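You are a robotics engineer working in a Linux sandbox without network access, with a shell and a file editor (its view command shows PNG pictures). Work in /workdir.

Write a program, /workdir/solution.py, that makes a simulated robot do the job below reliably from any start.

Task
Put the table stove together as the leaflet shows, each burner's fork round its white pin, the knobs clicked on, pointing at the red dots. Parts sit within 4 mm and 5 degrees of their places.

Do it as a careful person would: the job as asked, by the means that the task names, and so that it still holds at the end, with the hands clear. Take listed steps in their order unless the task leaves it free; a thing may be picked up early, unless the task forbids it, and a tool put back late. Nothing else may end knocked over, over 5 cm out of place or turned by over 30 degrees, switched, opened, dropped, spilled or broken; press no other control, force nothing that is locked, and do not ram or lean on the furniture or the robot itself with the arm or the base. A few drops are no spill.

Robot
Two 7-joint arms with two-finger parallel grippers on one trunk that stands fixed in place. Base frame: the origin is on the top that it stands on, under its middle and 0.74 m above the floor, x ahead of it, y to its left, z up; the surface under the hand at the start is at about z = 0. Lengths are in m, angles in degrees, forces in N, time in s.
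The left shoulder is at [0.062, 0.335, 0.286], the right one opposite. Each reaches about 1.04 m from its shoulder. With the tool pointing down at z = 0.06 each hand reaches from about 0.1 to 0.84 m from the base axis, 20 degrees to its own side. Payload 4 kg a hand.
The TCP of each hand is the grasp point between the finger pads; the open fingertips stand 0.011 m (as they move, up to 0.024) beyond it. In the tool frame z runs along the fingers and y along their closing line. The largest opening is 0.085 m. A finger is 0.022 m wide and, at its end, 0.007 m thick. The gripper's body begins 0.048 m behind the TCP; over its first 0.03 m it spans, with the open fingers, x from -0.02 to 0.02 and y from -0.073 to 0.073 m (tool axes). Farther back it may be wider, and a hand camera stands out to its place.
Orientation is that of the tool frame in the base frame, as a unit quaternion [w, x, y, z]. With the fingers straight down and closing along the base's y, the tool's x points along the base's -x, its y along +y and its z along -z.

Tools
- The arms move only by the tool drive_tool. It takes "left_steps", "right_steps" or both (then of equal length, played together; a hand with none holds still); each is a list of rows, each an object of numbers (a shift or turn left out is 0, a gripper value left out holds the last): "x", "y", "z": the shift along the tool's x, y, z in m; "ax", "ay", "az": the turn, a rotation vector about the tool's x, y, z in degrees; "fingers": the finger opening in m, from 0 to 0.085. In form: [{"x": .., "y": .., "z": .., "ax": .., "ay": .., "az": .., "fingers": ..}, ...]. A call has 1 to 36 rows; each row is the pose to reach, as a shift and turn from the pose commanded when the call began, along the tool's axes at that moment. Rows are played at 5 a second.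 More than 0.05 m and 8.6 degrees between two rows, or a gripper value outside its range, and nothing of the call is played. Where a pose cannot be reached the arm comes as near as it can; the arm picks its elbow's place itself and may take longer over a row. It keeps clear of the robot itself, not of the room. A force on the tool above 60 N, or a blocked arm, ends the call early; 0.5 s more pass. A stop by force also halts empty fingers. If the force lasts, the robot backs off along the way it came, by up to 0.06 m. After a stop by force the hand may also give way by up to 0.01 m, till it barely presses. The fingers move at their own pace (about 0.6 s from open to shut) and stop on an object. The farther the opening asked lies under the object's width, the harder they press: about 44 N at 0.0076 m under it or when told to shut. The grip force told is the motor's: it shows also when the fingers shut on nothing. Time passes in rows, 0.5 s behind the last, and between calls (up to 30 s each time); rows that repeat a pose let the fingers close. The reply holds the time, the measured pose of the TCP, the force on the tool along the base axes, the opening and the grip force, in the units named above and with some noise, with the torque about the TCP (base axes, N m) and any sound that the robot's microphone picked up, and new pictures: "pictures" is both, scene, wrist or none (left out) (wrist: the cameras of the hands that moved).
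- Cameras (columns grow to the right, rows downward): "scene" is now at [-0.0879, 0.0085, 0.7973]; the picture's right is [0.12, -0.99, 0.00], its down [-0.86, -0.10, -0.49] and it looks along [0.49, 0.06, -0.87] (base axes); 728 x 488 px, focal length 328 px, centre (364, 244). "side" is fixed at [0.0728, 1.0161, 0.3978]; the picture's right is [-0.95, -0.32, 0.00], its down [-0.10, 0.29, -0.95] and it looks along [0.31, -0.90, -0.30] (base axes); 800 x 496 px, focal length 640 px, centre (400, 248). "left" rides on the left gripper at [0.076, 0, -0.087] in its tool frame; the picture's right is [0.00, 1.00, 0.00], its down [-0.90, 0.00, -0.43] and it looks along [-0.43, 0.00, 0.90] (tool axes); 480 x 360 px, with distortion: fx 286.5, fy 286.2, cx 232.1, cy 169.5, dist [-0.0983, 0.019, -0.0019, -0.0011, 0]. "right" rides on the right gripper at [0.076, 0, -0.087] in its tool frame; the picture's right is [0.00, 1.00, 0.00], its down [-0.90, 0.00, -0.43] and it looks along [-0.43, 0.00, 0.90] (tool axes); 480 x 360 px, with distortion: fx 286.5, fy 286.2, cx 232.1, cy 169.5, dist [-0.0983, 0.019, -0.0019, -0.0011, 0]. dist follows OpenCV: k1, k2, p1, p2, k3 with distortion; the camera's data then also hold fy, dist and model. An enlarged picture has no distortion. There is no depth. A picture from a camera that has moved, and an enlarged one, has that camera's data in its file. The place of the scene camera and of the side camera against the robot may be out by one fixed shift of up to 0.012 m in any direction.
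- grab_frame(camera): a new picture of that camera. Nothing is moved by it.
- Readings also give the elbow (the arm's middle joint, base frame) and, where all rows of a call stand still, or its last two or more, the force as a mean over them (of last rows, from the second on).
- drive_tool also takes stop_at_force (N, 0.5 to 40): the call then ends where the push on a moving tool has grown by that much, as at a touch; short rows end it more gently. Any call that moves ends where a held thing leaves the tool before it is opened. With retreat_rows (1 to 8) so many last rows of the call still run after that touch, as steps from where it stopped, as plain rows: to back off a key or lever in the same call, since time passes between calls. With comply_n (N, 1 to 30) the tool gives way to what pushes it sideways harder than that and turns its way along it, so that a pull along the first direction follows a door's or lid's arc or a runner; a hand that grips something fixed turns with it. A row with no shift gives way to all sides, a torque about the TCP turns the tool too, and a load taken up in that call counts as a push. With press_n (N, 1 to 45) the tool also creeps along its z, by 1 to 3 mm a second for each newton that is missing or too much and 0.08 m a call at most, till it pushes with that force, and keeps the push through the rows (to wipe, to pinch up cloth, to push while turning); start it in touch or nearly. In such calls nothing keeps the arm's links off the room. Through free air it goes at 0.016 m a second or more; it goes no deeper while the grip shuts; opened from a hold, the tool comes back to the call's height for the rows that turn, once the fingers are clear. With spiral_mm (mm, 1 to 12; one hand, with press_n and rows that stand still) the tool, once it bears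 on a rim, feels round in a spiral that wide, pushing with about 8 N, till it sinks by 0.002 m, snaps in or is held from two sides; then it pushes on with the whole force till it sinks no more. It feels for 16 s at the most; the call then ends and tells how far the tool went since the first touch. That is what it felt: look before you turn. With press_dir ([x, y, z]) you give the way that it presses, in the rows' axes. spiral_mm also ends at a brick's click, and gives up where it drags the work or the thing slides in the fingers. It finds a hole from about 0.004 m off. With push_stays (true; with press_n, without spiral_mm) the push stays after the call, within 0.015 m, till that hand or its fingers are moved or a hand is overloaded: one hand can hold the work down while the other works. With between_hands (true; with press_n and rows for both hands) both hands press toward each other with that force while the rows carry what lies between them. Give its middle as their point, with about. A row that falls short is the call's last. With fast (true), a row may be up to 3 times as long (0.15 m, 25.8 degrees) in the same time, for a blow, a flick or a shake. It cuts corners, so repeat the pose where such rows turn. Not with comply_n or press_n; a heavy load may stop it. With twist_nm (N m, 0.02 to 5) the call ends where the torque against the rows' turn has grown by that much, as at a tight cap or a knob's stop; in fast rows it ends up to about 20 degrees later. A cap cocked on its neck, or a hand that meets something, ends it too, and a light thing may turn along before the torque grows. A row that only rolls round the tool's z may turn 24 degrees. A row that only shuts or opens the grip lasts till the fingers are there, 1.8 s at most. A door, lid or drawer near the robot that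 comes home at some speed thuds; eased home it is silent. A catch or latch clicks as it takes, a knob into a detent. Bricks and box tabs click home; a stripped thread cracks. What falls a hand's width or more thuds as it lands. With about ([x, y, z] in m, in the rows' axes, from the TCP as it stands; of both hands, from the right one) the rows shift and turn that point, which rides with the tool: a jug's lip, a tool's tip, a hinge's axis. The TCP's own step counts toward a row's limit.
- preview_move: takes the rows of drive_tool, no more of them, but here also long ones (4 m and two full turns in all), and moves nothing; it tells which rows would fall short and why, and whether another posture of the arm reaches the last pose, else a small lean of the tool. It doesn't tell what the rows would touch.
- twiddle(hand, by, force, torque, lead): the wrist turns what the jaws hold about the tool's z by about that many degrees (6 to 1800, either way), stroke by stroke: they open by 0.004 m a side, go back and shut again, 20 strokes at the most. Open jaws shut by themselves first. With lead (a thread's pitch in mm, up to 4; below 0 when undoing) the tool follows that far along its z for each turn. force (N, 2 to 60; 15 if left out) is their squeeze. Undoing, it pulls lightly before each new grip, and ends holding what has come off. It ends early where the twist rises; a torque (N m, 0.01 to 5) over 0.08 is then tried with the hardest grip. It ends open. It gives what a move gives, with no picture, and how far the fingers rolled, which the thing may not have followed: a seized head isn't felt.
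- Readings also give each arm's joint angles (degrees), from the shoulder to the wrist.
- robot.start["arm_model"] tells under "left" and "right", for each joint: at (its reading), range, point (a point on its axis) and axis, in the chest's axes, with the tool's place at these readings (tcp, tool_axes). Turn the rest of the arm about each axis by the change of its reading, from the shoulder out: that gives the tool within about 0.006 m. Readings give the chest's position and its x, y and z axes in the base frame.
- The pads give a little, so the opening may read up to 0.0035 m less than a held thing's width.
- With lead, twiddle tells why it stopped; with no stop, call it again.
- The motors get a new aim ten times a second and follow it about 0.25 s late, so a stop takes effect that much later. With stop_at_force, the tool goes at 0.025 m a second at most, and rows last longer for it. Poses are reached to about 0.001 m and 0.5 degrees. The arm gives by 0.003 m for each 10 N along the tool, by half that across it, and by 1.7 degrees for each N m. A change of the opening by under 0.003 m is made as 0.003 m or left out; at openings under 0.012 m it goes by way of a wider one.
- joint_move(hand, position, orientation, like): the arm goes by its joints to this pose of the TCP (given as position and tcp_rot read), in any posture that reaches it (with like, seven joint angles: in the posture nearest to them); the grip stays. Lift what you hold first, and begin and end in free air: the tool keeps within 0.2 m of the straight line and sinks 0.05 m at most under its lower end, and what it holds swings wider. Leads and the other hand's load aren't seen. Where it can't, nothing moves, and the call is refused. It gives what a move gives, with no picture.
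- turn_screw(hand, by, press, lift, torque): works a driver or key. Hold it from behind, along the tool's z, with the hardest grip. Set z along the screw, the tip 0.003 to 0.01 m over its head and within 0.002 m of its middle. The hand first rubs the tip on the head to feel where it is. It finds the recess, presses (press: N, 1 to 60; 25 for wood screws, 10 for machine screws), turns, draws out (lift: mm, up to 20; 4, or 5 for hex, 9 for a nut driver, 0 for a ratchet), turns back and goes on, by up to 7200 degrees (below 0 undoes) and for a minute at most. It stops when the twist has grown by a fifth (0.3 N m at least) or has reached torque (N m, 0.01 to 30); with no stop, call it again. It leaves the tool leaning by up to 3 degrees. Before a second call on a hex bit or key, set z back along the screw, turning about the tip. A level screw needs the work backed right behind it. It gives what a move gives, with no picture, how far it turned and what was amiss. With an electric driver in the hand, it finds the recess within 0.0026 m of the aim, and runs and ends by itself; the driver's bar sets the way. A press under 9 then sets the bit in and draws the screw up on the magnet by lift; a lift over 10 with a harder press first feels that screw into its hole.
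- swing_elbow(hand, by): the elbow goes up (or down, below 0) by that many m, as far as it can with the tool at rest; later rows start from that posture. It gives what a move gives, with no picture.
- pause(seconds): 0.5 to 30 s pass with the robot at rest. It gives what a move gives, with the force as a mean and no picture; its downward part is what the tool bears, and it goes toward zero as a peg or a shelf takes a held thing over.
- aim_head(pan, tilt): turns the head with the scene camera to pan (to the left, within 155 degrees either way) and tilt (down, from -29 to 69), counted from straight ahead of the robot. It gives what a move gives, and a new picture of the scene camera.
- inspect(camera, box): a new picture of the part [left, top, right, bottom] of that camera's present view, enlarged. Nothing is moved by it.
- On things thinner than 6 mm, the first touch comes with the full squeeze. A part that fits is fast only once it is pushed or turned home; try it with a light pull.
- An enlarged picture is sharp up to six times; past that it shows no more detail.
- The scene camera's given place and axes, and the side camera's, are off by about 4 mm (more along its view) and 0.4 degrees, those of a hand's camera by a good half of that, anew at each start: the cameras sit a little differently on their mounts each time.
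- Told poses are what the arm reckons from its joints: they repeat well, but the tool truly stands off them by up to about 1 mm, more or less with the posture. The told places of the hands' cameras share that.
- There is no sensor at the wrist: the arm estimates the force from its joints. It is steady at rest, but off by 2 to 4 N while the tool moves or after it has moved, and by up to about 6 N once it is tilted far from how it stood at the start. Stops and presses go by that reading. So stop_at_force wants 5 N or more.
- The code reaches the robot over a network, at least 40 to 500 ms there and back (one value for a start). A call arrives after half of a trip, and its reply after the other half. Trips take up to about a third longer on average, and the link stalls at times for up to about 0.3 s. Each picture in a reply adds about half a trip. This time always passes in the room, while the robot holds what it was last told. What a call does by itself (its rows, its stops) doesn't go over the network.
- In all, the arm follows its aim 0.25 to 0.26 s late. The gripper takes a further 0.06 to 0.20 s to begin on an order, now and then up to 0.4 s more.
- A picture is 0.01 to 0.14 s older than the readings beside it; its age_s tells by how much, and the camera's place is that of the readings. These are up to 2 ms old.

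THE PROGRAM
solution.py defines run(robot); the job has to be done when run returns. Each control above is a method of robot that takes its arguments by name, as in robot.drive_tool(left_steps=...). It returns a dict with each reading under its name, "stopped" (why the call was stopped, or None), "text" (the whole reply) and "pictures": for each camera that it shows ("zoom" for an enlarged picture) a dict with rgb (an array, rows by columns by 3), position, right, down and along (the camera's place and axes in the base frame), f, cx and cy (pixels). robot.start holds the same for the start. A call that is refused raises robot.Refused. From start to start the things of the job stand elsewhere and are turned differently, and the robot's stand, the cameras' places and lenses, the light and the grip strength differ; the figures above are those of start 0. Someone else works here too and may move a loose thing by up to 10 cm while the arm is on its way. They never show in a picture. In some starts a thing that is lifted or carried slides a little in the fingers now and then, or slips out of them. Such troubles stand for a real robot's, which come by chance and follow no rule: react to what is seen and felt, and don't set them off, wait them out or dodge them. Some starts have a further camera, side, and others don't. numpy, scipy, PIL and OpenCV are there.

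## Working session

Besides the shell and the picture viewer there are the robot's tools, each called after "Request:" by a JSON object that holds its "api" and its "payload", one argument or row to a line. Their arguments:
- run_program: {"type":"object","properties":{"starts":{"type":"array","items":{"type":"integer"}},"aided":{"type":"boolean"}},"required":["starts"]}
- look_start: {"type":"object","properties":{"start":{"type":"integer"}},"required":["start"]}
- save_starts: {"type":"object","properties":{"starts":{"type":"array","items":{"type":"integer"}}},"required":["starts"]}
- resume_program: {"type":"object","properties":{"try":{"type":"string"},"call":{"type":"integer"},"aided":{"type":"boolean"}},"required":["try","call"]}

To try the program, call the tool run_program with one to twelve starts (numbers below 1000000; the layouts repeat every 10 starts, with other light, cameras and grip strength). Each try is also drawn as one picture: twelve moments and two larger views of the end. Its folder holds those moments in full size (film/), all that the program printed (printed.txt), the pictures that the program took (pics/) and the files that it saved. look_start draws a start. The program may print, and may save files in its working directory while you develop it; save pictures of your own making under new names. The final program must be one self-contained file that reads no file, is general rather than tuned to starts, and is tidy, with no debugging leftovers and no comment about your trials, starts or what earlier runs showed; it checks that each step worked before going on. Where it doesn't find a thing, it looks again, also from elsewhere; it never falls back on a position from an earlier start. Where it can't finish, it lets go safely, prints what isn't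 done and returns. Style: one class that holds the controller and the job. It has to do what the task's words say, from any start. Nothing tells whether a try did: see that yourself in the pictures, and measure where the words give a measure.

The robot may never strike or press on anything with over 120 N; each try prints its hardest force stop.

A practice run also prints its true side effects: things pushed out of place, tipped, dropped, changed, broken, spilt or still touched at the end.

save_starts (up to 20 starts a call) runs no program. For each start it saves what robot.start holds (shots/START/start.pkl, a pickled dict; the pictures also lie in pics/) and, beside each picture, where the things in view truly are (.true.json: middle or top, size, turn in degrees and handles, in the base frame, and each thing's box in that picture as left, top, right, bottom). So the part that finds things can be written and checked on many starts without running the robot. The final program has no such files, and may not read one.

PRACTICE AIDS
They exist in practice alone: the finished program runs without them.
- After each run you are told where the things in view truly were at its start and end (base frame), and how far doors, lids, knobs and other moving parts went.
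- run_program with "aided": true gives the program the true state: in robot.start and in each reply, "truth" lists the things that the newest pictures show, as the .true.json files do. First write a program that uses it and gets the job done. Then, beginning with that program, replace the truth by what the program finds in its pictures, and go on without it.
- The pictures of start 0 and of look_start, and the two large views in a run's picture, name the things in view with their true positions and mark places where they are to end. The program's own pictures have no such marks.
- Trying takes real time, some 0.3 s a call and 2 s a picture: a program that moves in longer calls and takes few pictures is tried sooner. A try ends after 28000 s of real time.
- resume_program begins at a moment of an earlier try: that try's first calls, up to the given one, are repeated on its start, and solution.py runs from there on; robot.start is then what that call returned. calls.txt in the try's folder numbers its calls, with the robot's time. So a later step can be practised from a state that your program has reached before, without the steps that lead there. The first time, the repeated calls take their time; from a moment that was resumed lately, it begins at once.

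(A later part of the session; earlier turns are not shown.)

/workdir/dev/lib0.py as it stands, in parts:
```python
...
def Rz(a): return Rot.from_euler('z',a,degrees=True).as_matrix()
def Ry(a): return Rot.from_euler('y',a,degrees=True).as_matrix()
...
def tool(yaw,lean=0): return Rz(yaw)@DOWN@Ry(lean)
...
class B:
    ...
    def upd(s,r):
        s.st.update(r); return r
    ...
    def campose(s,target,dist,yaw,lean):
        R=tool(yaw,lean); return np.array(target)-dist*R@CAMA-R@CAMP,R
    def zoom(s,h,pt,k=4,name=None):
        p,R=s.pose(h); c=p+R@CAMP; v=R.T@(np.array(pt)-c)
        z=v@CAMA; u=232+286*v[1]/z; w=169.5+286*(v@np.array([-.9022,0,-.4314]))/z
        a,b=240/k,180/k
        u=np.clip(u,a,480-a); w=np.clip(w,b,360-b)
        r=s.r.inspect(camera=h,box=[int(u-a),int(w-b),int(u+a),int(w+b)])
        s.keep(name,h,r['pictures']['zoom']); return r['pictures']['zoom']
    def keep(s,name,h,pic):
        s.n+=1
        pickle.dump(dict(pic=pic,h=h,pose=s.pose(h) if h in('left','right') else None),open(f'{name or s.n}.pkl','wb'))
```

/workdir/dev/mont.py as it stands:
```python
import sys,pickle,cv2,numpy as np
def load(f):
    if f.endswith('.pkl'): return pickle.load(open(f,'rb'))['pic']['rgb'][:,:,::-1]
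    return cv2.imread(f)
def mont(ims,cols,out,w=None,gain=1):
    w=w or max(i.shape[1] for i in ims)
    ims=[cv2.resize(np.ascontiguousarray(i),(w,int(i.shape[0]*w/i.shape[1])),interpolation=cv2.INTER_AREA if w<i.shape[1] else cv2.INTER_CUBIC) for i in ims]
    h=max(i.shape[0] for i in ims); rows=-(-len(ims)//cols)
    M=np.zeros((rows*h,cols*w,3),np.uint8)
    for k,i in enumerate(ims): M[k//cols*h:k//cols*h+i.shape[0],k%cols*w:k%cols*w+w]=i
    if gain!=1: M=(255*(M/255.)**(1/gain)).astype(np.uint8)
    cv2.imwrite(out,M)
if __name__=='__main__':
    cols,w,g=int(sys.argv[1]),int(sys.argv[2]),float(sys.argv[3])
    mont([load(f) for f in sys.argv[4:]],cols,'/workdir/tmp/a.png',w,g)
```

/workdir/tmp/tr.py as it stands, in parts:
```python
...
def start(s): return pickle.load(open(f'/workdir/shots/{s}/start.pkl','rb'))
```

View /workdir/tmp/a.png

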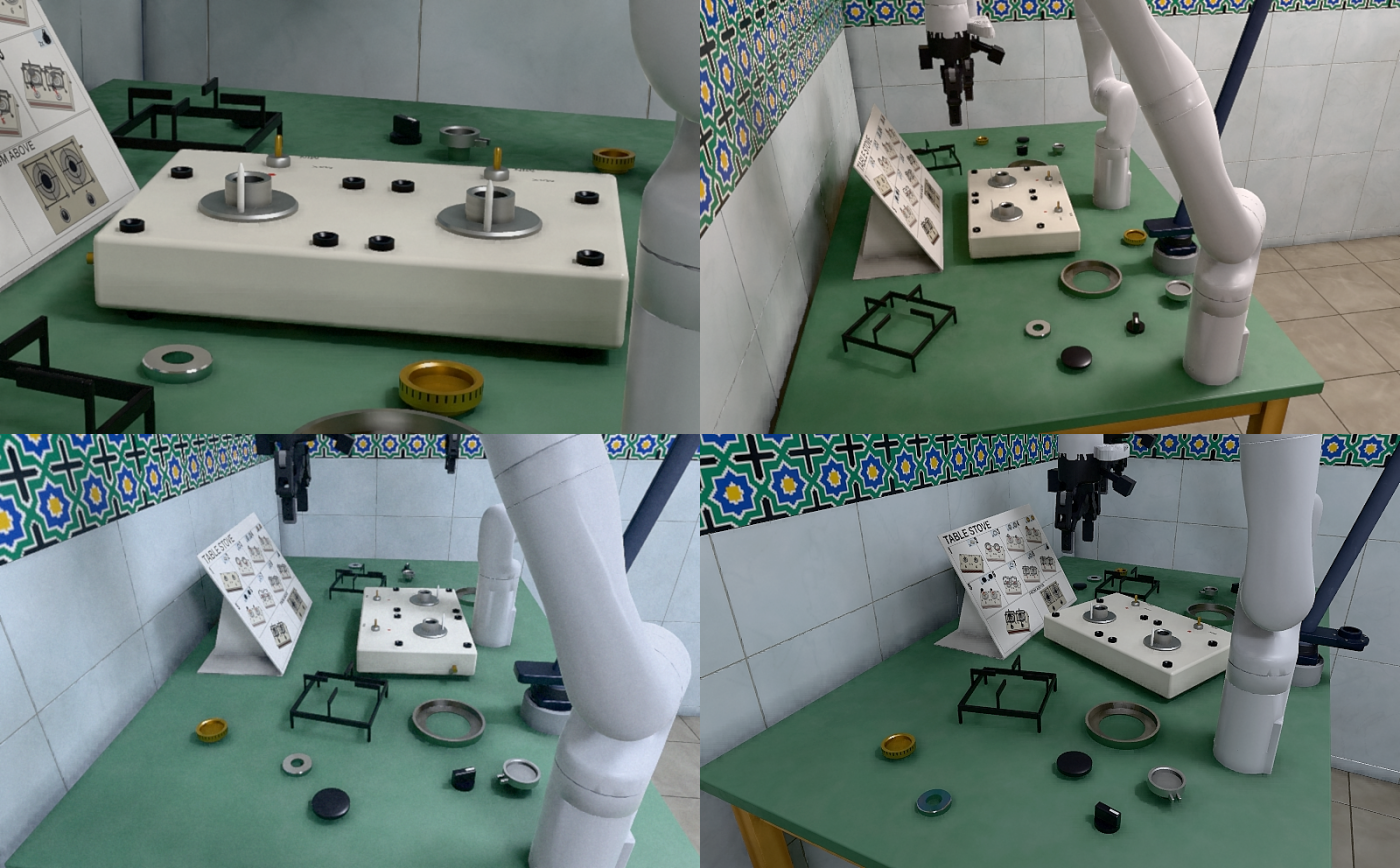

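```bash
cd /workdir; cat >> dev/lib0.py <<'E'
SH={'left':np.array([.06,.33,.2857]),'right':np.array([.06,-.33,.2857])}
SG={'left':np.array([-1,1,1,1,1,1,1.]),'right':np.array([1,1,-1,1,-1,1,-1.])}
UP,FORE,HAND=.4208,.3143,.3095
def wrap(a): return (a+180)%360-180
def ik(h,p,R,sw=0):
    w=np.array(p)-HAND*R[:,2]-SH[h]; d=np.linalg.norm(w)
    c=(d*d-UP*UP-FORE*FORE)/(2*UP*FORE)
    if abs(c)>1: return None
    q4=np.degrees(np.arccos(c)); a=np.degrees(np.arctan2(FORE*np.sin(np.radians(q4)),UP+FORE*c))
    az=np.degrees(np.arctan2(w[1],w[0])); pol=np.degrees(np.arccos(w[2]/d))
    U=Rz(az)@Ry(pol)@Rz(sw)@Ry(-a)
    e=Rot.from_matrix(U).as_euler('ZYZ',degrees=True)
    if abs(e[2])>90: e=np.array([wrap(e[0]+180),-e[1],wrap(e[2]+180)])
    g=Rot.from_matrix((U@Ry(q4)).T@R@Rz(180)).as_euler('ZYZ',degrees=True)
    if abs(g[0])>90: g=np.array([wrap(g[0]+180),-g[1],wrap(g[2]+180)])
    return np.r_[e,q4,g]*SG[h]
E
cat > dev/e3.py <<'E'
import warnings; warnings.simplefilter('ignore')
def run(robot):
    b=B(robot); T=robot.start['truth']
    S=lambda a,c,z:np.array([.329,-.001,0])+Rz(6)@np.array([a,c,z])
    def jm(h,p,R):
        q=ik(h,p,R); print('  want',None if q is None else np.round(q,1).tolist())
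        if q is None: return None
        return b.jm(h,p,R,like=[float(v) for v in np.clip(q,-174,174)])
    r=jm('right',[.3,-.6,.35],tool(135)); print(r and r['text'][-400:])
    h='left'
    for i,(yaw,lean,d) in enumerate([(0,25.5,.33),(60,0,.3),(120,0,.3),(180,10,.3),(180,-10,.3),(240,10,.33),(270,25,.33),(90,-15,.28)]):
        p,R=b.campose(S(-.01,0,.065),d,yaw,lean); p+=.03*R[:,0]*-1
        if not jm(h,p,R): continue
        b.upd(robot.pause(seconds=.5))
        b.keep(f'v{i}',h,robot.inspect(camera=h,box=[0,0,480,360])['pictures']['zoom'])
        b.zoom(h,S(-.097,.0,.07),2,f'v{i}a'); b.zoom(h,S(.08,.0,.07),2,f'v{i}b')
    for t in T:
        if t['name'] in('leaflet','table stove') or t['centre'][1]<0: continue
        n=t['name'].replace(' ','_'); c=np.array(t['centre']); big=t['size'][0]>.1
        az=np.degrees(np.arctan2(c[1]-.33,c[0]-.06))
        near=np.hypot(c[1]-.33,c[0]-.06)<.45
        yaw=az-180
        for j,lean in enumerate((25.5,-10) if near else (25.5,10)):
            p,R=b.campose(c,.34 if big else .27,yaw,lean)
            if not jm(h,p,R): continue
            b.upd(robot.pause(seconds=.5))
            b.zoom(h,c,{'pan support':1.7,'drip pan':2.4}.get(t['name'],4.5),f'p_{n}{j}')
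E
cat dev/lib0.py dev/e3.py > solution.py
```

```text
(no output)
```

Request:
{"api": "run_program", "payload": {
  "starts": [0],
  "aided": true
}}

```text
start 0: the program ran to its end; ended at 126 s after 75 calls; force stops 0; side effects: none; picture: runs/006_start0/film.png
truly, at the start (base frame, m): table stove middle [0.329, -0.001, 0.057], turned 6.0 degrees; drip pan middle [0.231, 0.308, 0.008], turned -85.0 degrees; large burner middle [0.277, 0.467, 0.016], turned 70.0 degrees; large flame ring middle [0.225, 0.195, 0.01], turned 0.0 degrees; large burner cap middle [0.654, 0.468, 0.008], turned 35.0 degrees; pan support middle [0.458, 0.378, 0.037], turned -94.0 degrees; knob ring middle [0.406, 0.2, 0.005], turned -119.0 degrees; drip pan middle [0.281, -0.242, 0.008], turned -83.0 degrees; small burner middle [0.316, -0.397, 0.016], turned 77.0 degrees; small flame ring middle [0.164, -0.405, 0.01], turned -90.0 degrees; small burner cap middle [0.574, -0.46, 0.008], turned -75.0 degrees; pan support middle [0.582, -0.305, 0.037], turned 3.0 degrees; knob ring middle [0.402, -0.315, 0.005], turned -83.0 degrees; gas knob middle [0.195, 0.47, 0.014], turned -130.0 degrees; gas knob middle [0.39, -0.452, 0.014], turned 48.0 degrees; leaflet middle [0.685, 0.049, 0.133], turned -92.0 degrees
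truly, at the end (base frame, m): table stove middle [0.329, -0.001, 0.057], turned 6.0 degrees; drip pan middle [0.231, 0.308, 0.008], turned -85.0 degrees; large burner middle [0.277, 0.467, 0.016], turned 70.0 degrees; large flame ring middle [0.225, 0.195, 0.01], turned 0.0 degrees; large burner cap middle [0.654, 0.468, 0.008], turned 35.0 degrees; pan support middle [0.458, 0.378, 0.037], turned -94.0 degrees; knob ring middle [0.406, 0.2, 0.005], turned -119.0 degrees; drip pan middle [0.281, -0.242, 0.008], turned -83.0 degrees; small burner middle [0.316, -0.397, 0.016], turned 77.0 degrees; small flame ring middle [0.164, -0.405, 0.01], turned -90.0 degrees; small burner cap middle [0.574, -0.46, 0.008], turned -75.0 degrees; pan support middle [0.582, -0.305, 0.037], turned 3.0 degrees; knob ring middle [0.402, -0.315, 0.005], turned -83.0 degrees; gas knob middle [0.195, 0.47, 0.014], turned -130.0 degrees; gas knob middle [0.39, -0.452, 0.014], turned 48.0 degrees
3 None t 64.5 3.5
  want [7.3, -45.3, 0.0, 147.3, -0.0, 52.4, 0.0]
refused it found no way there; nothing moved
  want [7.3, 10.7, -0.0, 114.8, 0.0, 64.5, 0.0]
go left [0.3379 0.2942 0.2121] err [-0.1  0.4 -0.4] [-0.08 -0.22 -0.03] q [8.0, 10.5, 1.1, 115.0, -0.2, 64.2, 0.6] F [0.5, 1.0, -0.6] w 0.0853 None t 71.3 1.2
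  want [-32.3, -15.8, 0.0, 154.6, 0.0, 15.7, -0.0]
refused it found no way there; nothing moved
  want [-32.3, 20.3, 0.0, 112.3, -0.0, 57.5, -0.0]
go left [0.3337 0.5028 0.1632] err [ 0.1  0.7 -0.1] [-0.19 -0.01  0.29] q [-32.9, 20.4, -0.2, 112.1, -0.1, 57.6, 0.2] F [-0.4, 2.8, 0.5] w 0.0853 None t 76.6 1.0
  want [39.3, -24.6, 0.0, 159.1, 0.0, 20.0, -0.0]
refused it found no way there; nothing moved
  want [39.3, 16.2, 0.0, 120.2, -0.0, 53.6, -0.0]
go left [0.2769 0.1525 0.1572] err [-0.4  0.1 -0.2] [ 0.08 -0.04  0.08] q [39.1, 16.2, -0.1, 120.3, 0.1, 53.5, 0.0] F [-0.2, 0.7, -2.1] w 0.0853 None t 83.2 1.7
  want [-13.1, 29.6, -0.0, 101.2, 0.0, 23.7, -0.0]
go left [0.6239 0.461  0.1668] err [ 0.2  0.6 -0.2] [ 0.11  0.15 -0.09] q [-13.1, 29.7, 0.3, 101.0, -0.3, 24.0, 0.6] F [0.1, 0.5, -2.0] w 0.0853 None t 88.8 1.2
  want [-13.1, 41.8, 0.0, 71.7, 0.0, 56.5, -0.0]
go left [0.6663 0.4709 0.1692] err [ 0.3 -0.3  0.2] [ 0.15 -0.14 -0.16] q [-12.7, 41.7, 0.8, 72.0, -0.6, 56.1, 0.7] F [0.4, 1.0, -1.7] w 0.0853 None t 93.4 1.1
  want [-6.9, -4.6, 0.0, 125.2, -0.0, 33.9, 0.0]
go left [0.4274 0.3743 0.2658] err [-0.3 -0.3  0.1] [-0.05  0.15  0.05] q [-10.0, -4.5, -2.7, 125.1, -0.7, 34.1, 0.7] F [1.0, -0.1, -1.4] w 0.0853 None t 98.7 1.4
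  want [-6.9, 37.6, 0.0, 65.9, -0.0, 86.5, -0.0]
go left [0.565  0.3909 0.2411] err [-0.3 -0.5 -0.3] [-0.22 -0.01 -0.18] q [-7.6, 37.6, -1.1, 65.9, 0.5, 86.5, -0.1] F [0.0, 1.7, -2.4] w 0.0853 None t 104.4 1.5
  want [20.6, 4.4, -0.0, 142.1, -0.0, 8.0, 0.0]
go left [0.3771 0.2109 0.1638] err [-0.7  0.5  0.5] [0.02 0.02 0.16] q [17.4, 4.3, -3.0, 142.1, 1.1, 8.0, -1.0] F [1.0, 0.0, -2.3] w 0.0853 None t 111.3 1.7
  want [20.6, 33.5, 0.0, 91.3, 0.0, 65.2, 0.0]
go left [0.4688 0.1764 0.1522] err [ 0.4 -0.1 -0.2] [ 0.18 -0.    0.1 ] q [20.6, 33.7, 0.2, 91.1, 0.1, 65.3, 0.0] F [-1.4, 1.8, -0.4] w 0.0853 None t 117.3 1.3
  want [-46.0, -31.0, 0.0, 159.2, -0.0, 26.3, 0.0]
refused it found no way there; nothing moved
  want [-46.0, 13.7, -0.0, 123.0, -0.0, 53.3, -0.0]
go left [0.2415 0.5183 0.1612] err [-0.2  0.1  0. ] [-0.04 -0.17  0.05] q [-45.1, 13.5, 1.6, 123.1, -0.4, 53.2, 0.8] F [-0.6, 1.2, -0.5] w 0.0853 None t 123.6 1.3
```

```bash
cd /workdir; cut -c1-200 runs/006_start0/printed.txt | head -44
```

```text
  want [-48.4, 6.8, -0.0, 91.2, 0.0, 82.0, 3.4]
go right [ 0.3  -0.6   0.35] err [-0.1 -0.4 -0.5] [-0.04 -0.11 -0.18] q [-46.0, 6.7, 3.0, 91.5, -0.3, 81.7, 3.8] F [0.1, 1.3, 0.8] w 0.0853 None t 8.2 2.6
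0.3495]
right_tcp_rot: [0.0, 0.923, -0.384, 0.001]
right_contact_force: [0.1, 1.3, 0.8]
right_moment: [0.01, 0.3, -0.03]
right_grip_width: 0.0853
right_grip_force: 0.1
right_joint angles: [-46.0, 6.7, 3.0, 91.5, -0.3, 81.7, 3.8]
right_elbow: [0.0911, -0.369, 0.7041]
chest position: [-0.0001, 0.0002, 0.2856]
chest axes: [[1.0, 0.0, 0.0], [0.0, 1.0, 0.0], [0.0, 0.0, 1.0]]
head pan, tilt: [6.7, 60.5]
  want [36.4, 37.0, 0.0, 66.1, -14.9, 97.6, 144.3]
go left [ 0.377  -0.002   0.2709] err [ 0.3 -0.4 -0.3] [ 0.09 -0.09 -0.14] q [34.9, 37.2, -2.9, 65.9, -13.4, 97.4, 143.3] F [-0.9, 2.2, -0.3] w 0.0853 None t 10.4 1.3
  want [54.9, 19.7, 0.0, 93.5, -0.0, 66.8, 65.1]
go left [ 0.3073 -0.0223  0.2487] err [-0.3  0.  -0.5] [0.14 0.21 0.  ] q [54.0, 19.8, -0.9, 93.5, 0.3, 66.9, 65.0] F [0.3, 1.7, -0.3] w 0.0853 None t 18.3 1.7
  want [52.5, 21.4, 0.0, 90.9, 0.0, 67.7, 7.5]
go left [ 0.3308 -0.0223  0.2487] err [ 0.   0.  -0.3] [-0.04  0.16 -0.16] q [51.9, 21.5, -0.3, 90.9, -0.1, 67.7, 8.0] F [-0.9, 1.4, -1.0] w 0.0853 None t 25.2 1.4
  want [59.4, 14.3, 0.0, 101.9, 10.0, 59.1, -64.2]
go left [ 0.3102 -0.002   0.2499] err [-0.   0.3  0.1] [-0.02 -0.1   0.23] q [60.4, 14.2, 1.4, 102.0, 9.7, 58.9, -63.8] F [0.3, 1.5, -0.3] w 0.0853 None t 32.9 1.7
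  want [42.1, 28.5, -0.0, 81.8, -6.9, 77.3, -40.1]
go left [ 0.374  -0.002   0.2418] err [ 0.1 -0.3  0.3] [-0.02 -0.13 -0.23] q [42.1, 28.4, 0.2, 81.8, -6.9, 77.3, -39.7] F [0.1, 1.5, -2.1] w 0.0853 None t 38.0 0.9
  want [58.6, 20.2, 0.0, 87.7, 9.0, 77.0, -121.0]
go left [ 0.3187 -0.0027  0.2788] err [-0.3 -0.4 -0. ] [ 0.01  0.07 -0.02] q [58.5, 20.3, 0.1, 87.7, 8.9, 77.1, -120.8] F [-0.8, 0.1, -2.2] w 0.0853 None t 46.0 1.6
  want [63.5, 40.0, 0.0, 60.2, 11.1, 102.2, -153.3]
go left [ 0.3191 -0.0581  0.2713] err [ 0.1 -0.1 -0.3] [ 0.08  0.11 -0.14] q [64.5, 40.1, 2.4, 60.2, 10.0, 102.0, -152.0] F [-0.7, 0.8, -0.5] w 0.0853 None t 51.6 1.1
  want [61.1, 35.1, 0.0, 75.5, 7.2, 82.8, 27.1]
go left [ 0.3191 -0.0592  0.2211] err [-0.4  0.2 -0.1] [-0.05  0.02 -0.16] q [59.9, 35.1, -1.8, 75.5, 8.2, 82.8, 26.5] F [-0.4, 0.2, 0.3] w 0.0853 None t 64.5 3.5
  want [7.3, -45.3, 0.0, 147.3, -0.0, 52.4, 0.0]
refused it found no way there; nothing moved
  want [7.3, 10.7, -0.0, 114.8, 0.0, 64.5, 0.0]
go left [0.3379 0.2942 0.2121] err [-0.1  0.4 -0.4] [-0.08 -0.22 -0.03] q [8.0, 10.5, 1.1, 115.0, -0.2, 64.2, 0.6] F [0.5, 1.0, -0.6] w 0.0853 None t 71.3 1.2
  want [-32.3, -15.8, 0.0, 154.6, 0.0, 15.7, -0.0]
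refused it found no way there; nothing moved
  want [-32.3, 20.3, 0.0, 112.3, -0.0, 57.5, -0.0]
go left [0.3337 0.5028 0.1632] err [ 0.1  0.7 -0.1] [-0.19 -0.01  0.29] q [-32.9, 20.4, -0.2, 112.1, -0.1, 57.6, 0.2] F [-0.4, 2.8, 0.5] w 0.0853 None t 76.6 1.0
  want [39.3, -24.6, 0.0, 159.1, 0.0, 20.0, -0.0]
refused it found no way there; nothing moved
  want [39.3, 16.2, 0.0, 120.2, -0.0, 53.6, -0.0]
go left [0.2769 0.1525 0.1572] err [-0.4  0.1 -0.2] [ 0.08 -0.04  0.08] q [39.1, 16.2, -0.1, 120.3, 0.1, 53.5, 0.0] F [-0.2, 0.7, -2.1] w 0.0853 None t 83.2 1.7
  want [-13.1, 29.6, -0.0, 101.2, 0.0, 23.7, -0.0]
go left [0.6239 0.461  0.1668] err [ 0.2  0.6 -0.2] [ 0.11  0.15 -0.09] q [-13.1, 29.7, 0.3, 101.0, -0.3, 24.0, 0.6] F [0.1, 0.5, -2.0] w 0.0853 None t 88.8 1.2
  want [-13.1, 41.8, 0.0, 71.7, 0.0, 56.5, -0.0]
```

```bash
cd /workdir; cat > dev/geo.py <<'E'
import pickle,cv2,numpy as np,glob
from scipy.spatial.transform import Rotation as Rot
from scipy.optimize import least_squares
from scipy import ndimage as ndi
np.set_printoptions(precision=4,suppress=True,linewidth=170)
def Rz(a): return Rot.from_euler('z',a,degrees=True).as_matrix()
class Cam:
    def __init__(s,p,cal=np.zeros(6)):
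        s.raw=p; s.rgb=p['rgb']; s.f,s.c=p['f'],np.array([p['cx'],p['cy']])
        u,_,v=np.linalg.svd(np.array([p['right'],p['down'],p['along']]).T); R=u@v
        s.o=np.array(p['position'])+R@cal[:3]; s.R=R@Rot.from_rotvec(cal[3:]).as_matrix()
    def pr(s,P):
        v=(np.asarray(P)-s.o)@s.R; return v[...,:2]/v[...,2:]*s.f+s.c-.5
    def bp(s,uv,z):
        uv=np.asarray(uv,float); d=np.concatenate([(uv+.5-s.c)/s.f,np.ones(uv.shape[:-1]+(1,))],-1)@s.R.T
        return s.o+d*((z-s.o[2])/d[...,2:])
def L(f): return pickle.load(open(f,'rb'))['pic']
def circ(c,r,n=72):
    a=np.linspace(0,2*np.pi,n+1); return np.array(c)+r*np.c_[np.cos(a),np.sin(a),0*a]
def draw(cam,curves,k=2,gain=1.3,crop=None):
    im=cv2.resize((255*(cam.rgb[:,:,::-1]/255.)**(1/gain)).astype(np.uint8),None,fx=k,fy=k,interpolation=cv2.INTER_CUBIC)
    for c in curves:
        for u in (cam.pr(c)+.5)*k-.5:
            if abs(u).max()<5000: cv2.circle(im,(int(round(u[0])),int(round(u[1]))),0,(255,0,255),-1)
    return im
E
cat > tmp/ba.py <<'E'
import sys; sys.path.insert(0,'/workdir/dev')
from geo import *
pics=[L(f) for f in sorted(glob.glob('/workdir/runs/006_start0/v*.pkl'))]
R6=Rz(6);C=np.array([.329,-.001,0])
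obs=[];X=[]
for i,p in enumerate(pics):
    cam=Cam(p); im=cam.rgb.astype(float)
    red=(im[...,0]>1.8*im[...,1])&(im[...,0]>80)&(im[...,0]>1.8*im[...,2]); dark=im.max(2)<90
    for kind,m,z,rr in((0,red,.065,.004),(1,dark,.068,.010)):
        m=ndi.binary_fill_holes(m); lab,n=ndi.label(m)
        for j,sl in enumerate(ndi.find_objects(lab)):
            mm=lab==j+1; uv=np.array(ndi.center_of_mass(mm))[::-1]; P=cam.bp(uv,z); d=(P-cam.o)@cam.R[:,2]
            r=np.sqrt(mm.sum()/np.pi)*d/cam.f; q=R6.T@(P-C)
            if .75*rr<r<1.25*rr and abs(q[0])<.19 and abs(q[1])<.125 and min(sl[0].start,sl[1].start)>0 and sl[0].stop<360 and sl[1].stop<480 and mm.sum()>.7*mm[sl].size:
                for k,x in enumerate(X):
                    if np.linalg.norm(x-q)<.012: break
                else: X.append(q);k=len(X)-1
                obs.append((i,k,uv,r))
X=np.array(X)
def res(v):
    cams=[Cam(p,v[:6]) for p in pics]; Y=v[6:].reshape(-1,3)
    return np.concatenate([(cams[i].pr(C+R6@Y[k])-uv)/cams[i].f*300 for i,k,uv,r in obs])
s=least_squares(res,np.r_[np.zeros(6),X.ravel()],loss='soft_l1',f_scale=.3,x_scale=.001)
print(len(obs),s.x[:3]*1000,np.degrees(s.x[3:6]),np.std(res(s.x)),np.median(abs(res(s.x))))
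for k,y in enumerate(s.x[6:].reshape(-1,3)): print(y*1000,sum(o[1]==k for o in obs),np.mean([o[3] for o in obs if o[1]==k]))
np.save('/workdir/tmp/cal0.npy',s.x[:6])
E
python3 tmp/ba.py; cd runs/006_start0; python3 ../../dev/mont.py 4 380 1.2 p_*.pkl; ls p_*
```

```text
124 [-1.5711 -0.3352 -0.0313] [-0.0523 -0.1053 -0.1544] 0.29411097363059824 0.13807967767474189
[-170.0398  -39.3847   71.2788] 7 0.009903622115222272
[-28.2614 104.5115  71.4839] 12 0.010129230601209809
[-26.8483 -38.2139  71.516 ] 20 0.010322280913279686
[ 11.366  104.9185  71.493 ] 14 0.010159240519809718
[ 12.7036 -37.8364  71.4074] 20 0.010371827413667208
[154.6928 -36.6063  71.6478] 12 0.010763699914892226
[-98.795  -57.8714  70.0248] 7 0.0035143776457062553
[ 82.7684 -56.212   69.6068] 13 0.003556632050767732
[ 86.2923 -89.7421  67.3538] 4 0.011031061266240517
[-132.5881  129.0868 -104.034 ] 1 0.011799954609104994
[-170.7948  103.276    71.8339] 7 0.009425009574269488
[154.0117 106.4946  71.0192] 5 0.010259417560559257
[-55.0026  24.1746 134.8407] 2 0.011755407331523537
p_drip_pan1.pkl
p_gas_knob1.pkl
p_knob_ring0.pkl
p_knob_ring1.pkl
p_large_burner1.pkl
p_large_burner_cap0.pkl
p_large_burner_cap1.pkl
p_large_flame_ring1.pkl
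p_pan_support0.pkl
p_pan_support1.pkl
```

View /workdir/tmp/a.png

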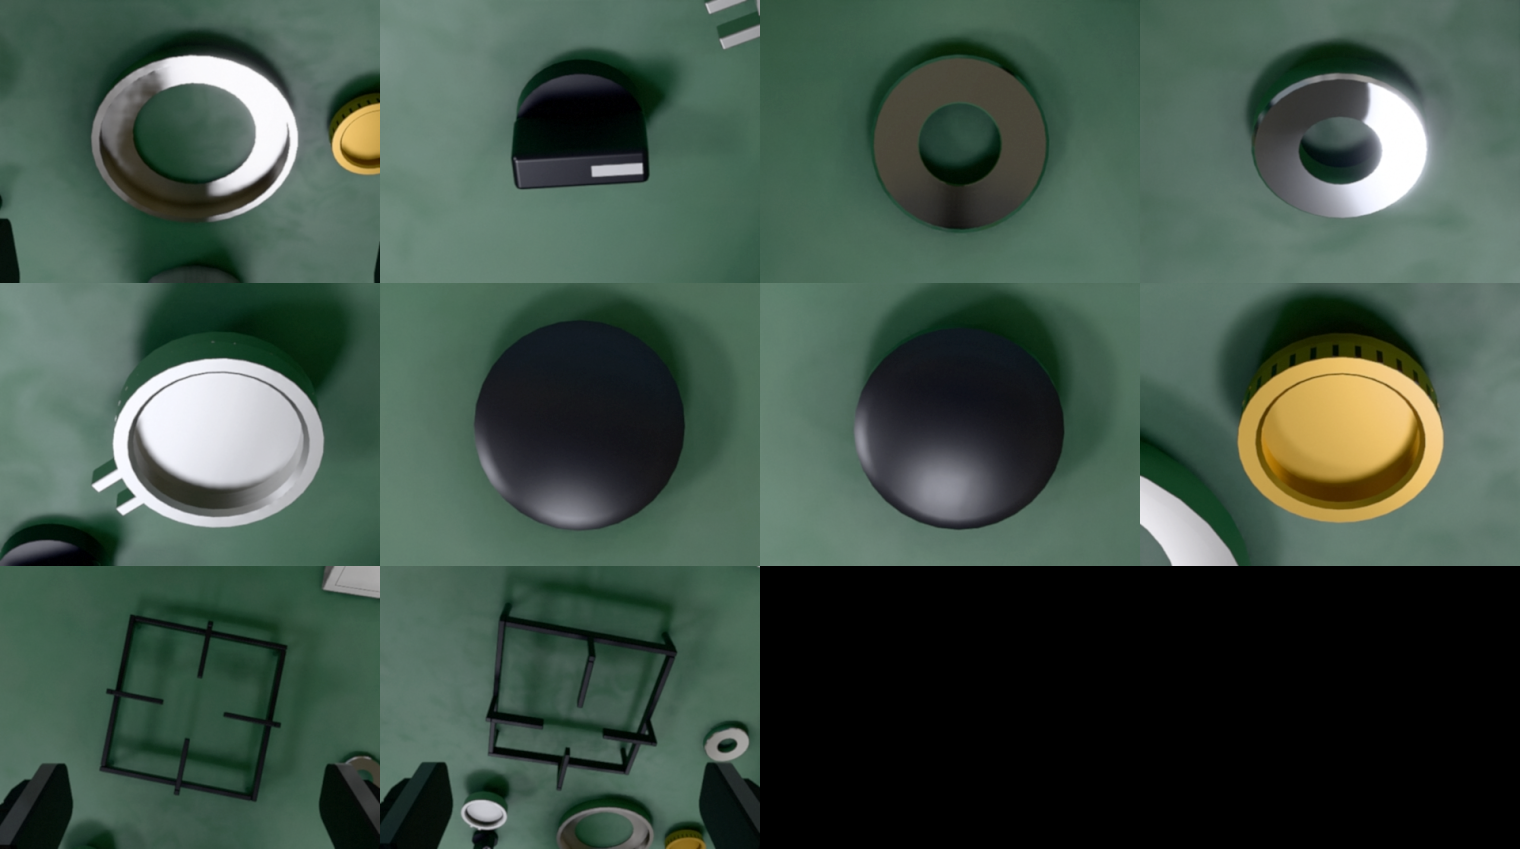

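```bash
cd /workdir; cat >> dev/geo.py <<'E'
def ring(c,r,n=40):
    a=np.linspace(0,2*np.pi,n,endpoint=False); N=np.c_[np.cos(a),np.sin(a),0*a]; return np.array(c)+r*N,N
def cyl(cam,c,r,z0,z1,n=40):
    P,N=ring([c[0],c[1],0],r,n); f=np.einsum('ij,ij->i',N,cam.o-P)>0; P[:,2]=np.where(f,z0,z1); return P,N
def find(cam,P,N,reach,pol=0):
    if not hasattr(cam,'im'): cam.im=cv2.GaussianBlur(cam.rgb.astype(np.float32),(0,0),.8)
    T=np.cross([0,0,1.],N) if N.shape[1]==3 else N[:,3:]; N=N[:,:3]
    u=cam.pr(P); t=cam.pr(P+1e-4*T)-u; t/=np.linalg.norm(t,axis=1)[:,None]; n=np.c_[t[:,1],-t[:,0]]
    n*=np.sign(np.einsum('ij,ij->i',n,cam.pr(P+1e-4*N)-u))[:,None]
    s=np.arange(-reach-1,reach+1.01,.25); g=(u[:,None]+s[None,:,None]*n[:,None]).astype(np.float32)
    v=cv2.remap(cam.im,g[...,0],g[...,1],cv2.INTER_LINEAR,borderMode=cv2.BORDER_REPLICATE)
    d=v[:,8:]-v[:,:-8]; s=s[4:-4]
    m=np.linalg.norm(d,axis=2) if pol==0 else pol*d.sum(2)/1.7
    k=m.argmax(1); H,W=cam.rgb.shape[:2]; st=m.max(1)
    w=np.clip(m-.7*st[:,None],0,None)*(abs(np.arange(len(s))[None]-k[:,None])<8); sk=(w*s).sum(1)/(w.sum(1)+1e-9)
    ok=(k>0)&(k<len(s)-1)&(st>12)&(u[:,0]>reach+2)&(u[:,1]>reach+2)&(u[:,0]<W-reach-2)&(u[:,1]<H-reach-2)
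    return u+sk[:,None]*n,n,ok
def fitall(build,x0,reaches,fs=.15e-3):
    # build(x)-> list of (cam,P,N,pol)
    x=np.array(x0,float)
    for reach in reaches:
        M=[]
        for cam,P,N,pol in build(x):
            sc=cam.f/np.mean((P-cam.o)@cam.R[:,2]); M.append(find(cam,P,N,max(2,reach*sc),pol)+(sc,))
        def res(x): return np.concatenate([np.einsum('ij,ij->i',cam.pr(P)-u,n)[ok]/sc for (cam,P,N,pol),(u,n,ok,sc) in zip(build(x),M)])*1000
        s=least_squares(res,x,loss='cauchy',f_scale=max(fs,reach/6)*1000,max_nfev=12,diff_step=None,x_scale=1e-3); x=s.x; r=res(x)
        print(reach,len(r),np.median(abs(r)))
    return x
E
cat > tmp/ba2.py <<'E'
import sys; sys.path.insert(0,'/workdir/dev')
from geo import *
fs=sorted(glob.glob('/workdir/runs/006_start0/v?[ab].pkl'))
pics=[L(f) for f in fs]
G=dict(x=.3205,y=-.0018,yaw=np.radians(6.5),top=.0695,bx=.091,by=.0338,cup=.0715,cr=.0103,ch=.006,dy=.0905,dr=.0036,discr=.0385,disch=.003,sr=.0185,sh=.024,sri=.015,ky=.1185,bossr=.010,bossh=.007)
K=list(G); cal=np.load('/workdir/tmp/cal0.npy'); cams=[Cam(p) for p in pics]
def build(x):
    g=dict(zip(K,x[6:])); R=Rz(np.degrees(g['yaw'])); S=lambda a,b,z=0:np.array([g['x'],g['y'],z])+R@[a,b,0]; out=[]
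    for c,p,f in zip(cams,pics,fs):
        c2=Cam(p,x[:6]); c.o,c.R=c2.o,c2.R; bx=g['bx']*(-1 if f[-5]=='a' else 1); by=G['by']; t=g['top']
        for a in(-1,1):
            for b in(-1,1): out.append((c,*cyl(c,S(bx+a*g['cup'],by+b*g['cup']),g['cr'],t,t+g['ch'],20),1))
        out.append((c,*ring(S(bx,by-g['dy'],t+.0002),g['dr'],16),1))
        out.append((c,*cyl(c,S(bx,by),g['discr'],t,t+g['disch']),0))
        out.append((c,*ring(S(bx,by,t+g['sh']),g['sr']),0))
        out.append((c,*ring(S(bx,by,t+g['sh']),g['sri']),0))
        out.append((c,*cyl(c,S(bx,by-g['ky']),g['bossr'],t,t+g['bossh'],20),1))
    return out
x=fitall(build,np.r_[cal,list(G.values())],[.003,.002,.0012,.001])
print(x[:3]*1000,np.degrees(x[3:6])); print({k:round(float(v*1000),2) for k,v in zip(K,x[6:])})
np.save('/workdir/tmp/cal0.npy',x[:6]); pickle.dump(dict(zip(K,x[6:])),open('/workdir/tmp/g0.pkl','wb'))
B=build(x)
import mont
mont.mont([draw(cams[i],[b[1] for b in B if b[0] is cams[i]]) for i in (0,3,8,15)],2,'/workdir/tmp/a.png',760)
E
time python3 tmp/ba2.py
```

```text
0.003 2964 0.1861152388866621
0.002 2873 0.13352475245915055
0.0012 2892 0.11871188787629347
0.001 2886 0.1165335365464239
[-1.1733 -0.2742 -4.2156] [-0.0945 -0.1833  0.0867]
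{'x': 320.46, 'y': -1.41, 'yaw': 109.14, 'top': 69.15, 'bx': 92.28, 'by': -123418.13, 'cup': 72.22, 'cr': 9.31, 'ch': 5.94, 'dy': 92.22, 'dr': 3.73, 'discr': 39.26, 'disch': 2.12, 'sr': 18.1, 'sh': 24.01, 'sri': 14.34, 'ky': 123.32, 'bossr': 10.66, 'bossh': 6.25}
real	0m9.660s
user	0m12.157s
sys	0m0.396s
```

View /workdir/tmp/a.png

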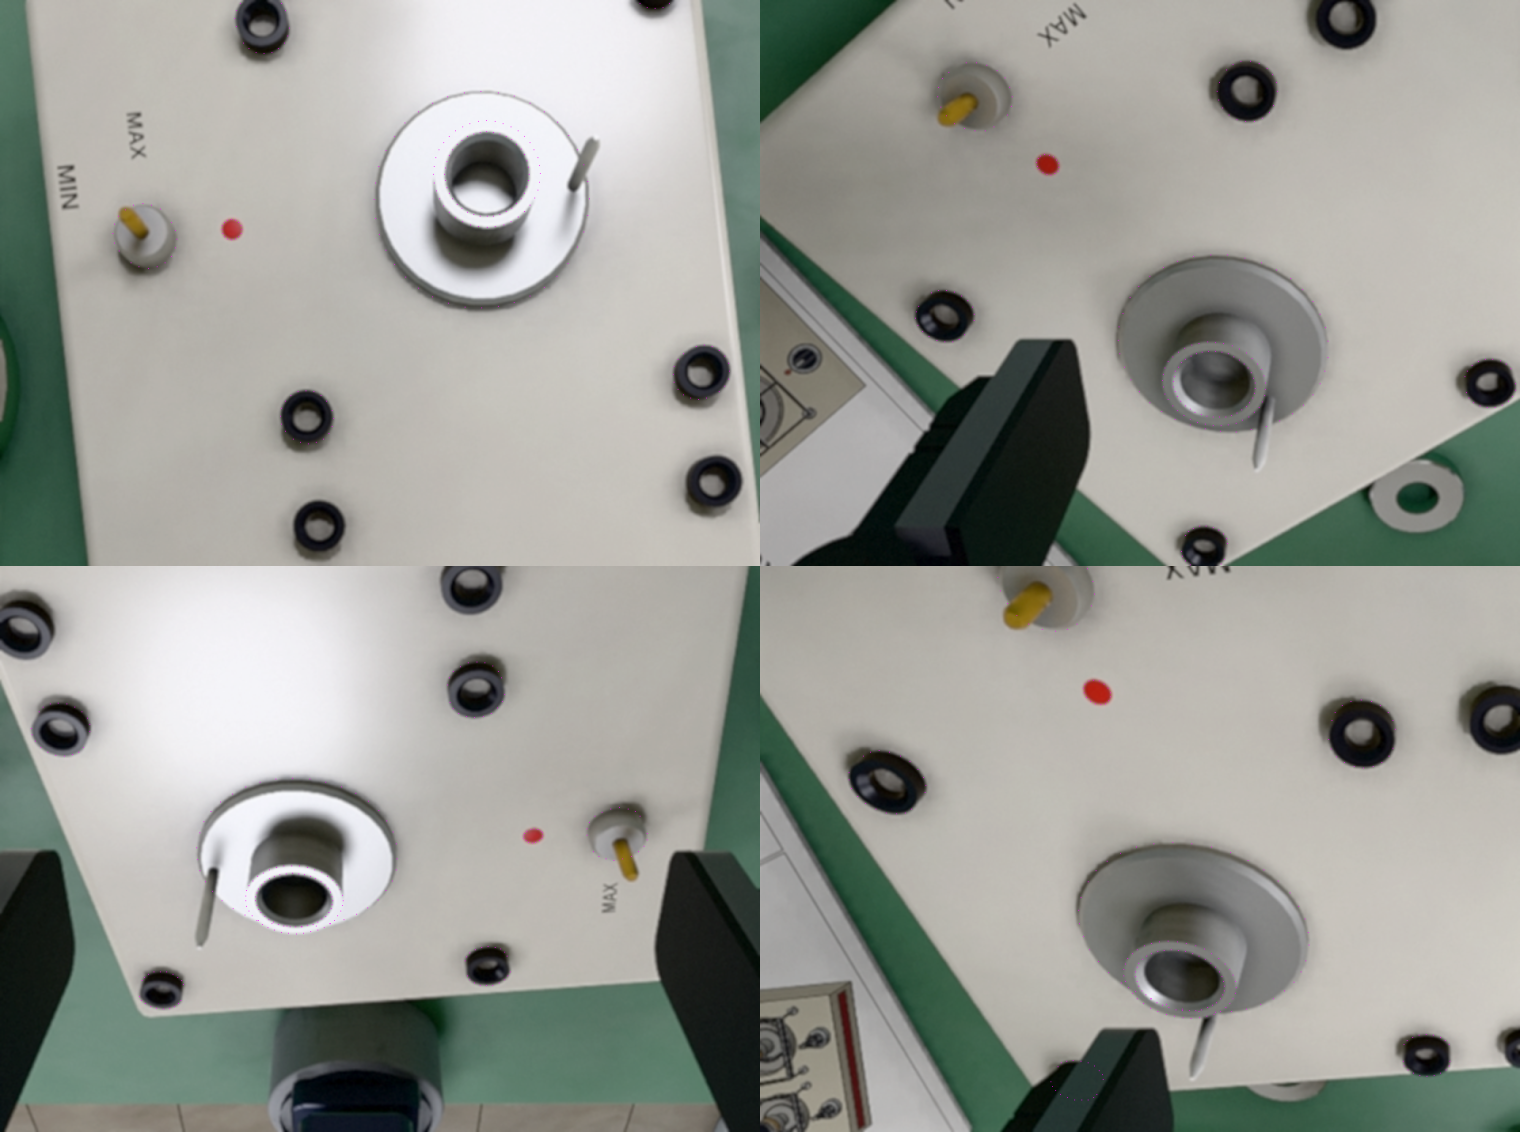

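```bash
cd /workdir; cat > tmp/el.py <<'E'
import sys; sys.path.insert(0,'/workdir/dev')
from geo import *
import mont
g=pickle.load(open('/workdir/tmp/g0.pkl','rb'))
D='/workdir/runs/005_start0/'
names=['s_sockL','s_sockS','s_large_burnerL','s_large_flame_ringL','s_drip_panL','s_small_burnerR','s_knob_ringL','s_large_burner_capL','s_gas_knobL','s_pan_supportL']
pics={n:L(D+n+'.pkl') for n in names}; cams={n:Cam(p) for n,p in pics.items()}
R=Rz(np.degrees(g['yaw'])); S=lambda a,b,z=0:np.array([g['x'],g['y'],z])+R@[a,b,0]; t=.069; by=.0338
# coarse: dark blobs
def build(x,parts=False):
    out=[]
    for n in names:
        c2=Cam(pics[n],x[:6]); cams[n].o,cams[n].R=c2.o,c2.R
    for n,bx in(('s_sockL',-.092),('s_sockS',.092)):
        c=cams[n]
        for a in(-1,1):
            for b in(-1,1): out.append((c,*cyl(c,S(bx+a*.072,by+b*.072),.0095,t,t+.006,20),1))
    if parts:
        for i,(n,r,z) in enumerate((('s_large_burnerL',.027,.031),('s_large_flame_ringL',.027,.019),('s_drip_panL',.065,.016))):
            out.append((cams[n],*ring([x[6+2*i],x[7+2*i],z],r),0))
    return out
x=fitall(build,np.zeros(6),[.009,.006,.003,.0015]); print(x)
x=fitall(lambda x:build(x,True),np.r_[x,.2745,.4665,.225,.195,.231,.308],[.005,.003,.0015,.001]); print(x)
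build(x); np.save('/workdir/tmp/cals.npy',x[:6])
def elev(cam,c,hw,z0,z1,k=8,u=None):
    d=cam.o-c; d[2]=0; d/=np.linalg.norm(d); 
    if u is None: u=np.array([-d[1],d[0],0])
    a=np.arange(-hw*k,hw*k)/k; z=np.arange(z1*k,z0*k,-1)/k
    P=np.array([c[0],c[1],0])+a[None,:,None]*u/1000+z[:,None,None]*np.array([0,0,.001]); uv=cam.pr(P).astype(np.float32)
    im=cv2.remap((255*(cam.rgb[:,:,::-1]/255.)**.55).astype(np.uint8),uv[...,0],uv[...,1],cv2.INTER_CUBIC)
    for zz in range(z0,z1):
        if zz%5==0:
            im[(z1-zz)*k%len(im),::4]=(255,0,255); cv2.putText(im,str(zz),(0,(z1-zz)*k),0,.4,(0,0,255))
    for aa in range(-hw,hw):
        if aa%5==0:
            im[::4,(aa+hw)*k]=(255,0,255); cv2.putText(im,str(aa),((aa+hw)*k,10),0,.35,(0,0,255))
    return im
if __name__=='__main__':
  ims=[elev(cams['s_sockL'],S(-.092,by),45,60,120),elev(cams['s_sockL'],S(-.092,by-.123),45,55,115),
     elev(cams['s_large_burnerL'],np.r_[x[6:8],0],45,-10,50),elev(cams['s_large_flame_ringL'],np.r_[x[8:10],0],45,-15,45),
     elev(cams['s_large_burner_capL'],np.r_[.654,.468,0],45,-20,40),elev(cams['s_gas_knobL'],np.r_[.195,.470,0],45,-15,45)]
  mont.mont(ims,2,'/workdir/tmp/a.png')
E
python3 tmp/el.py
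```

```text
0.009 139 0.9101789021095152
0.006 157 0.4537602828580191
0.003 160 0.12445440542466951
0.0015 159 0.1125742912883927
[-0.0124  0.0027  0.0004  0.0008  0.0042  0.0009]
0.005 268 0.12259935359214842
0.003 267 0.1109249342157263
0.0015 259 0.10709745963081446
0.001 258 0.10158328217284493
[-0.0126  0.0025 -0.0002  0.0007  0.0044  0.001   0.278   0.4675  0.2255  0.1969  0.2321  0.3095]
```

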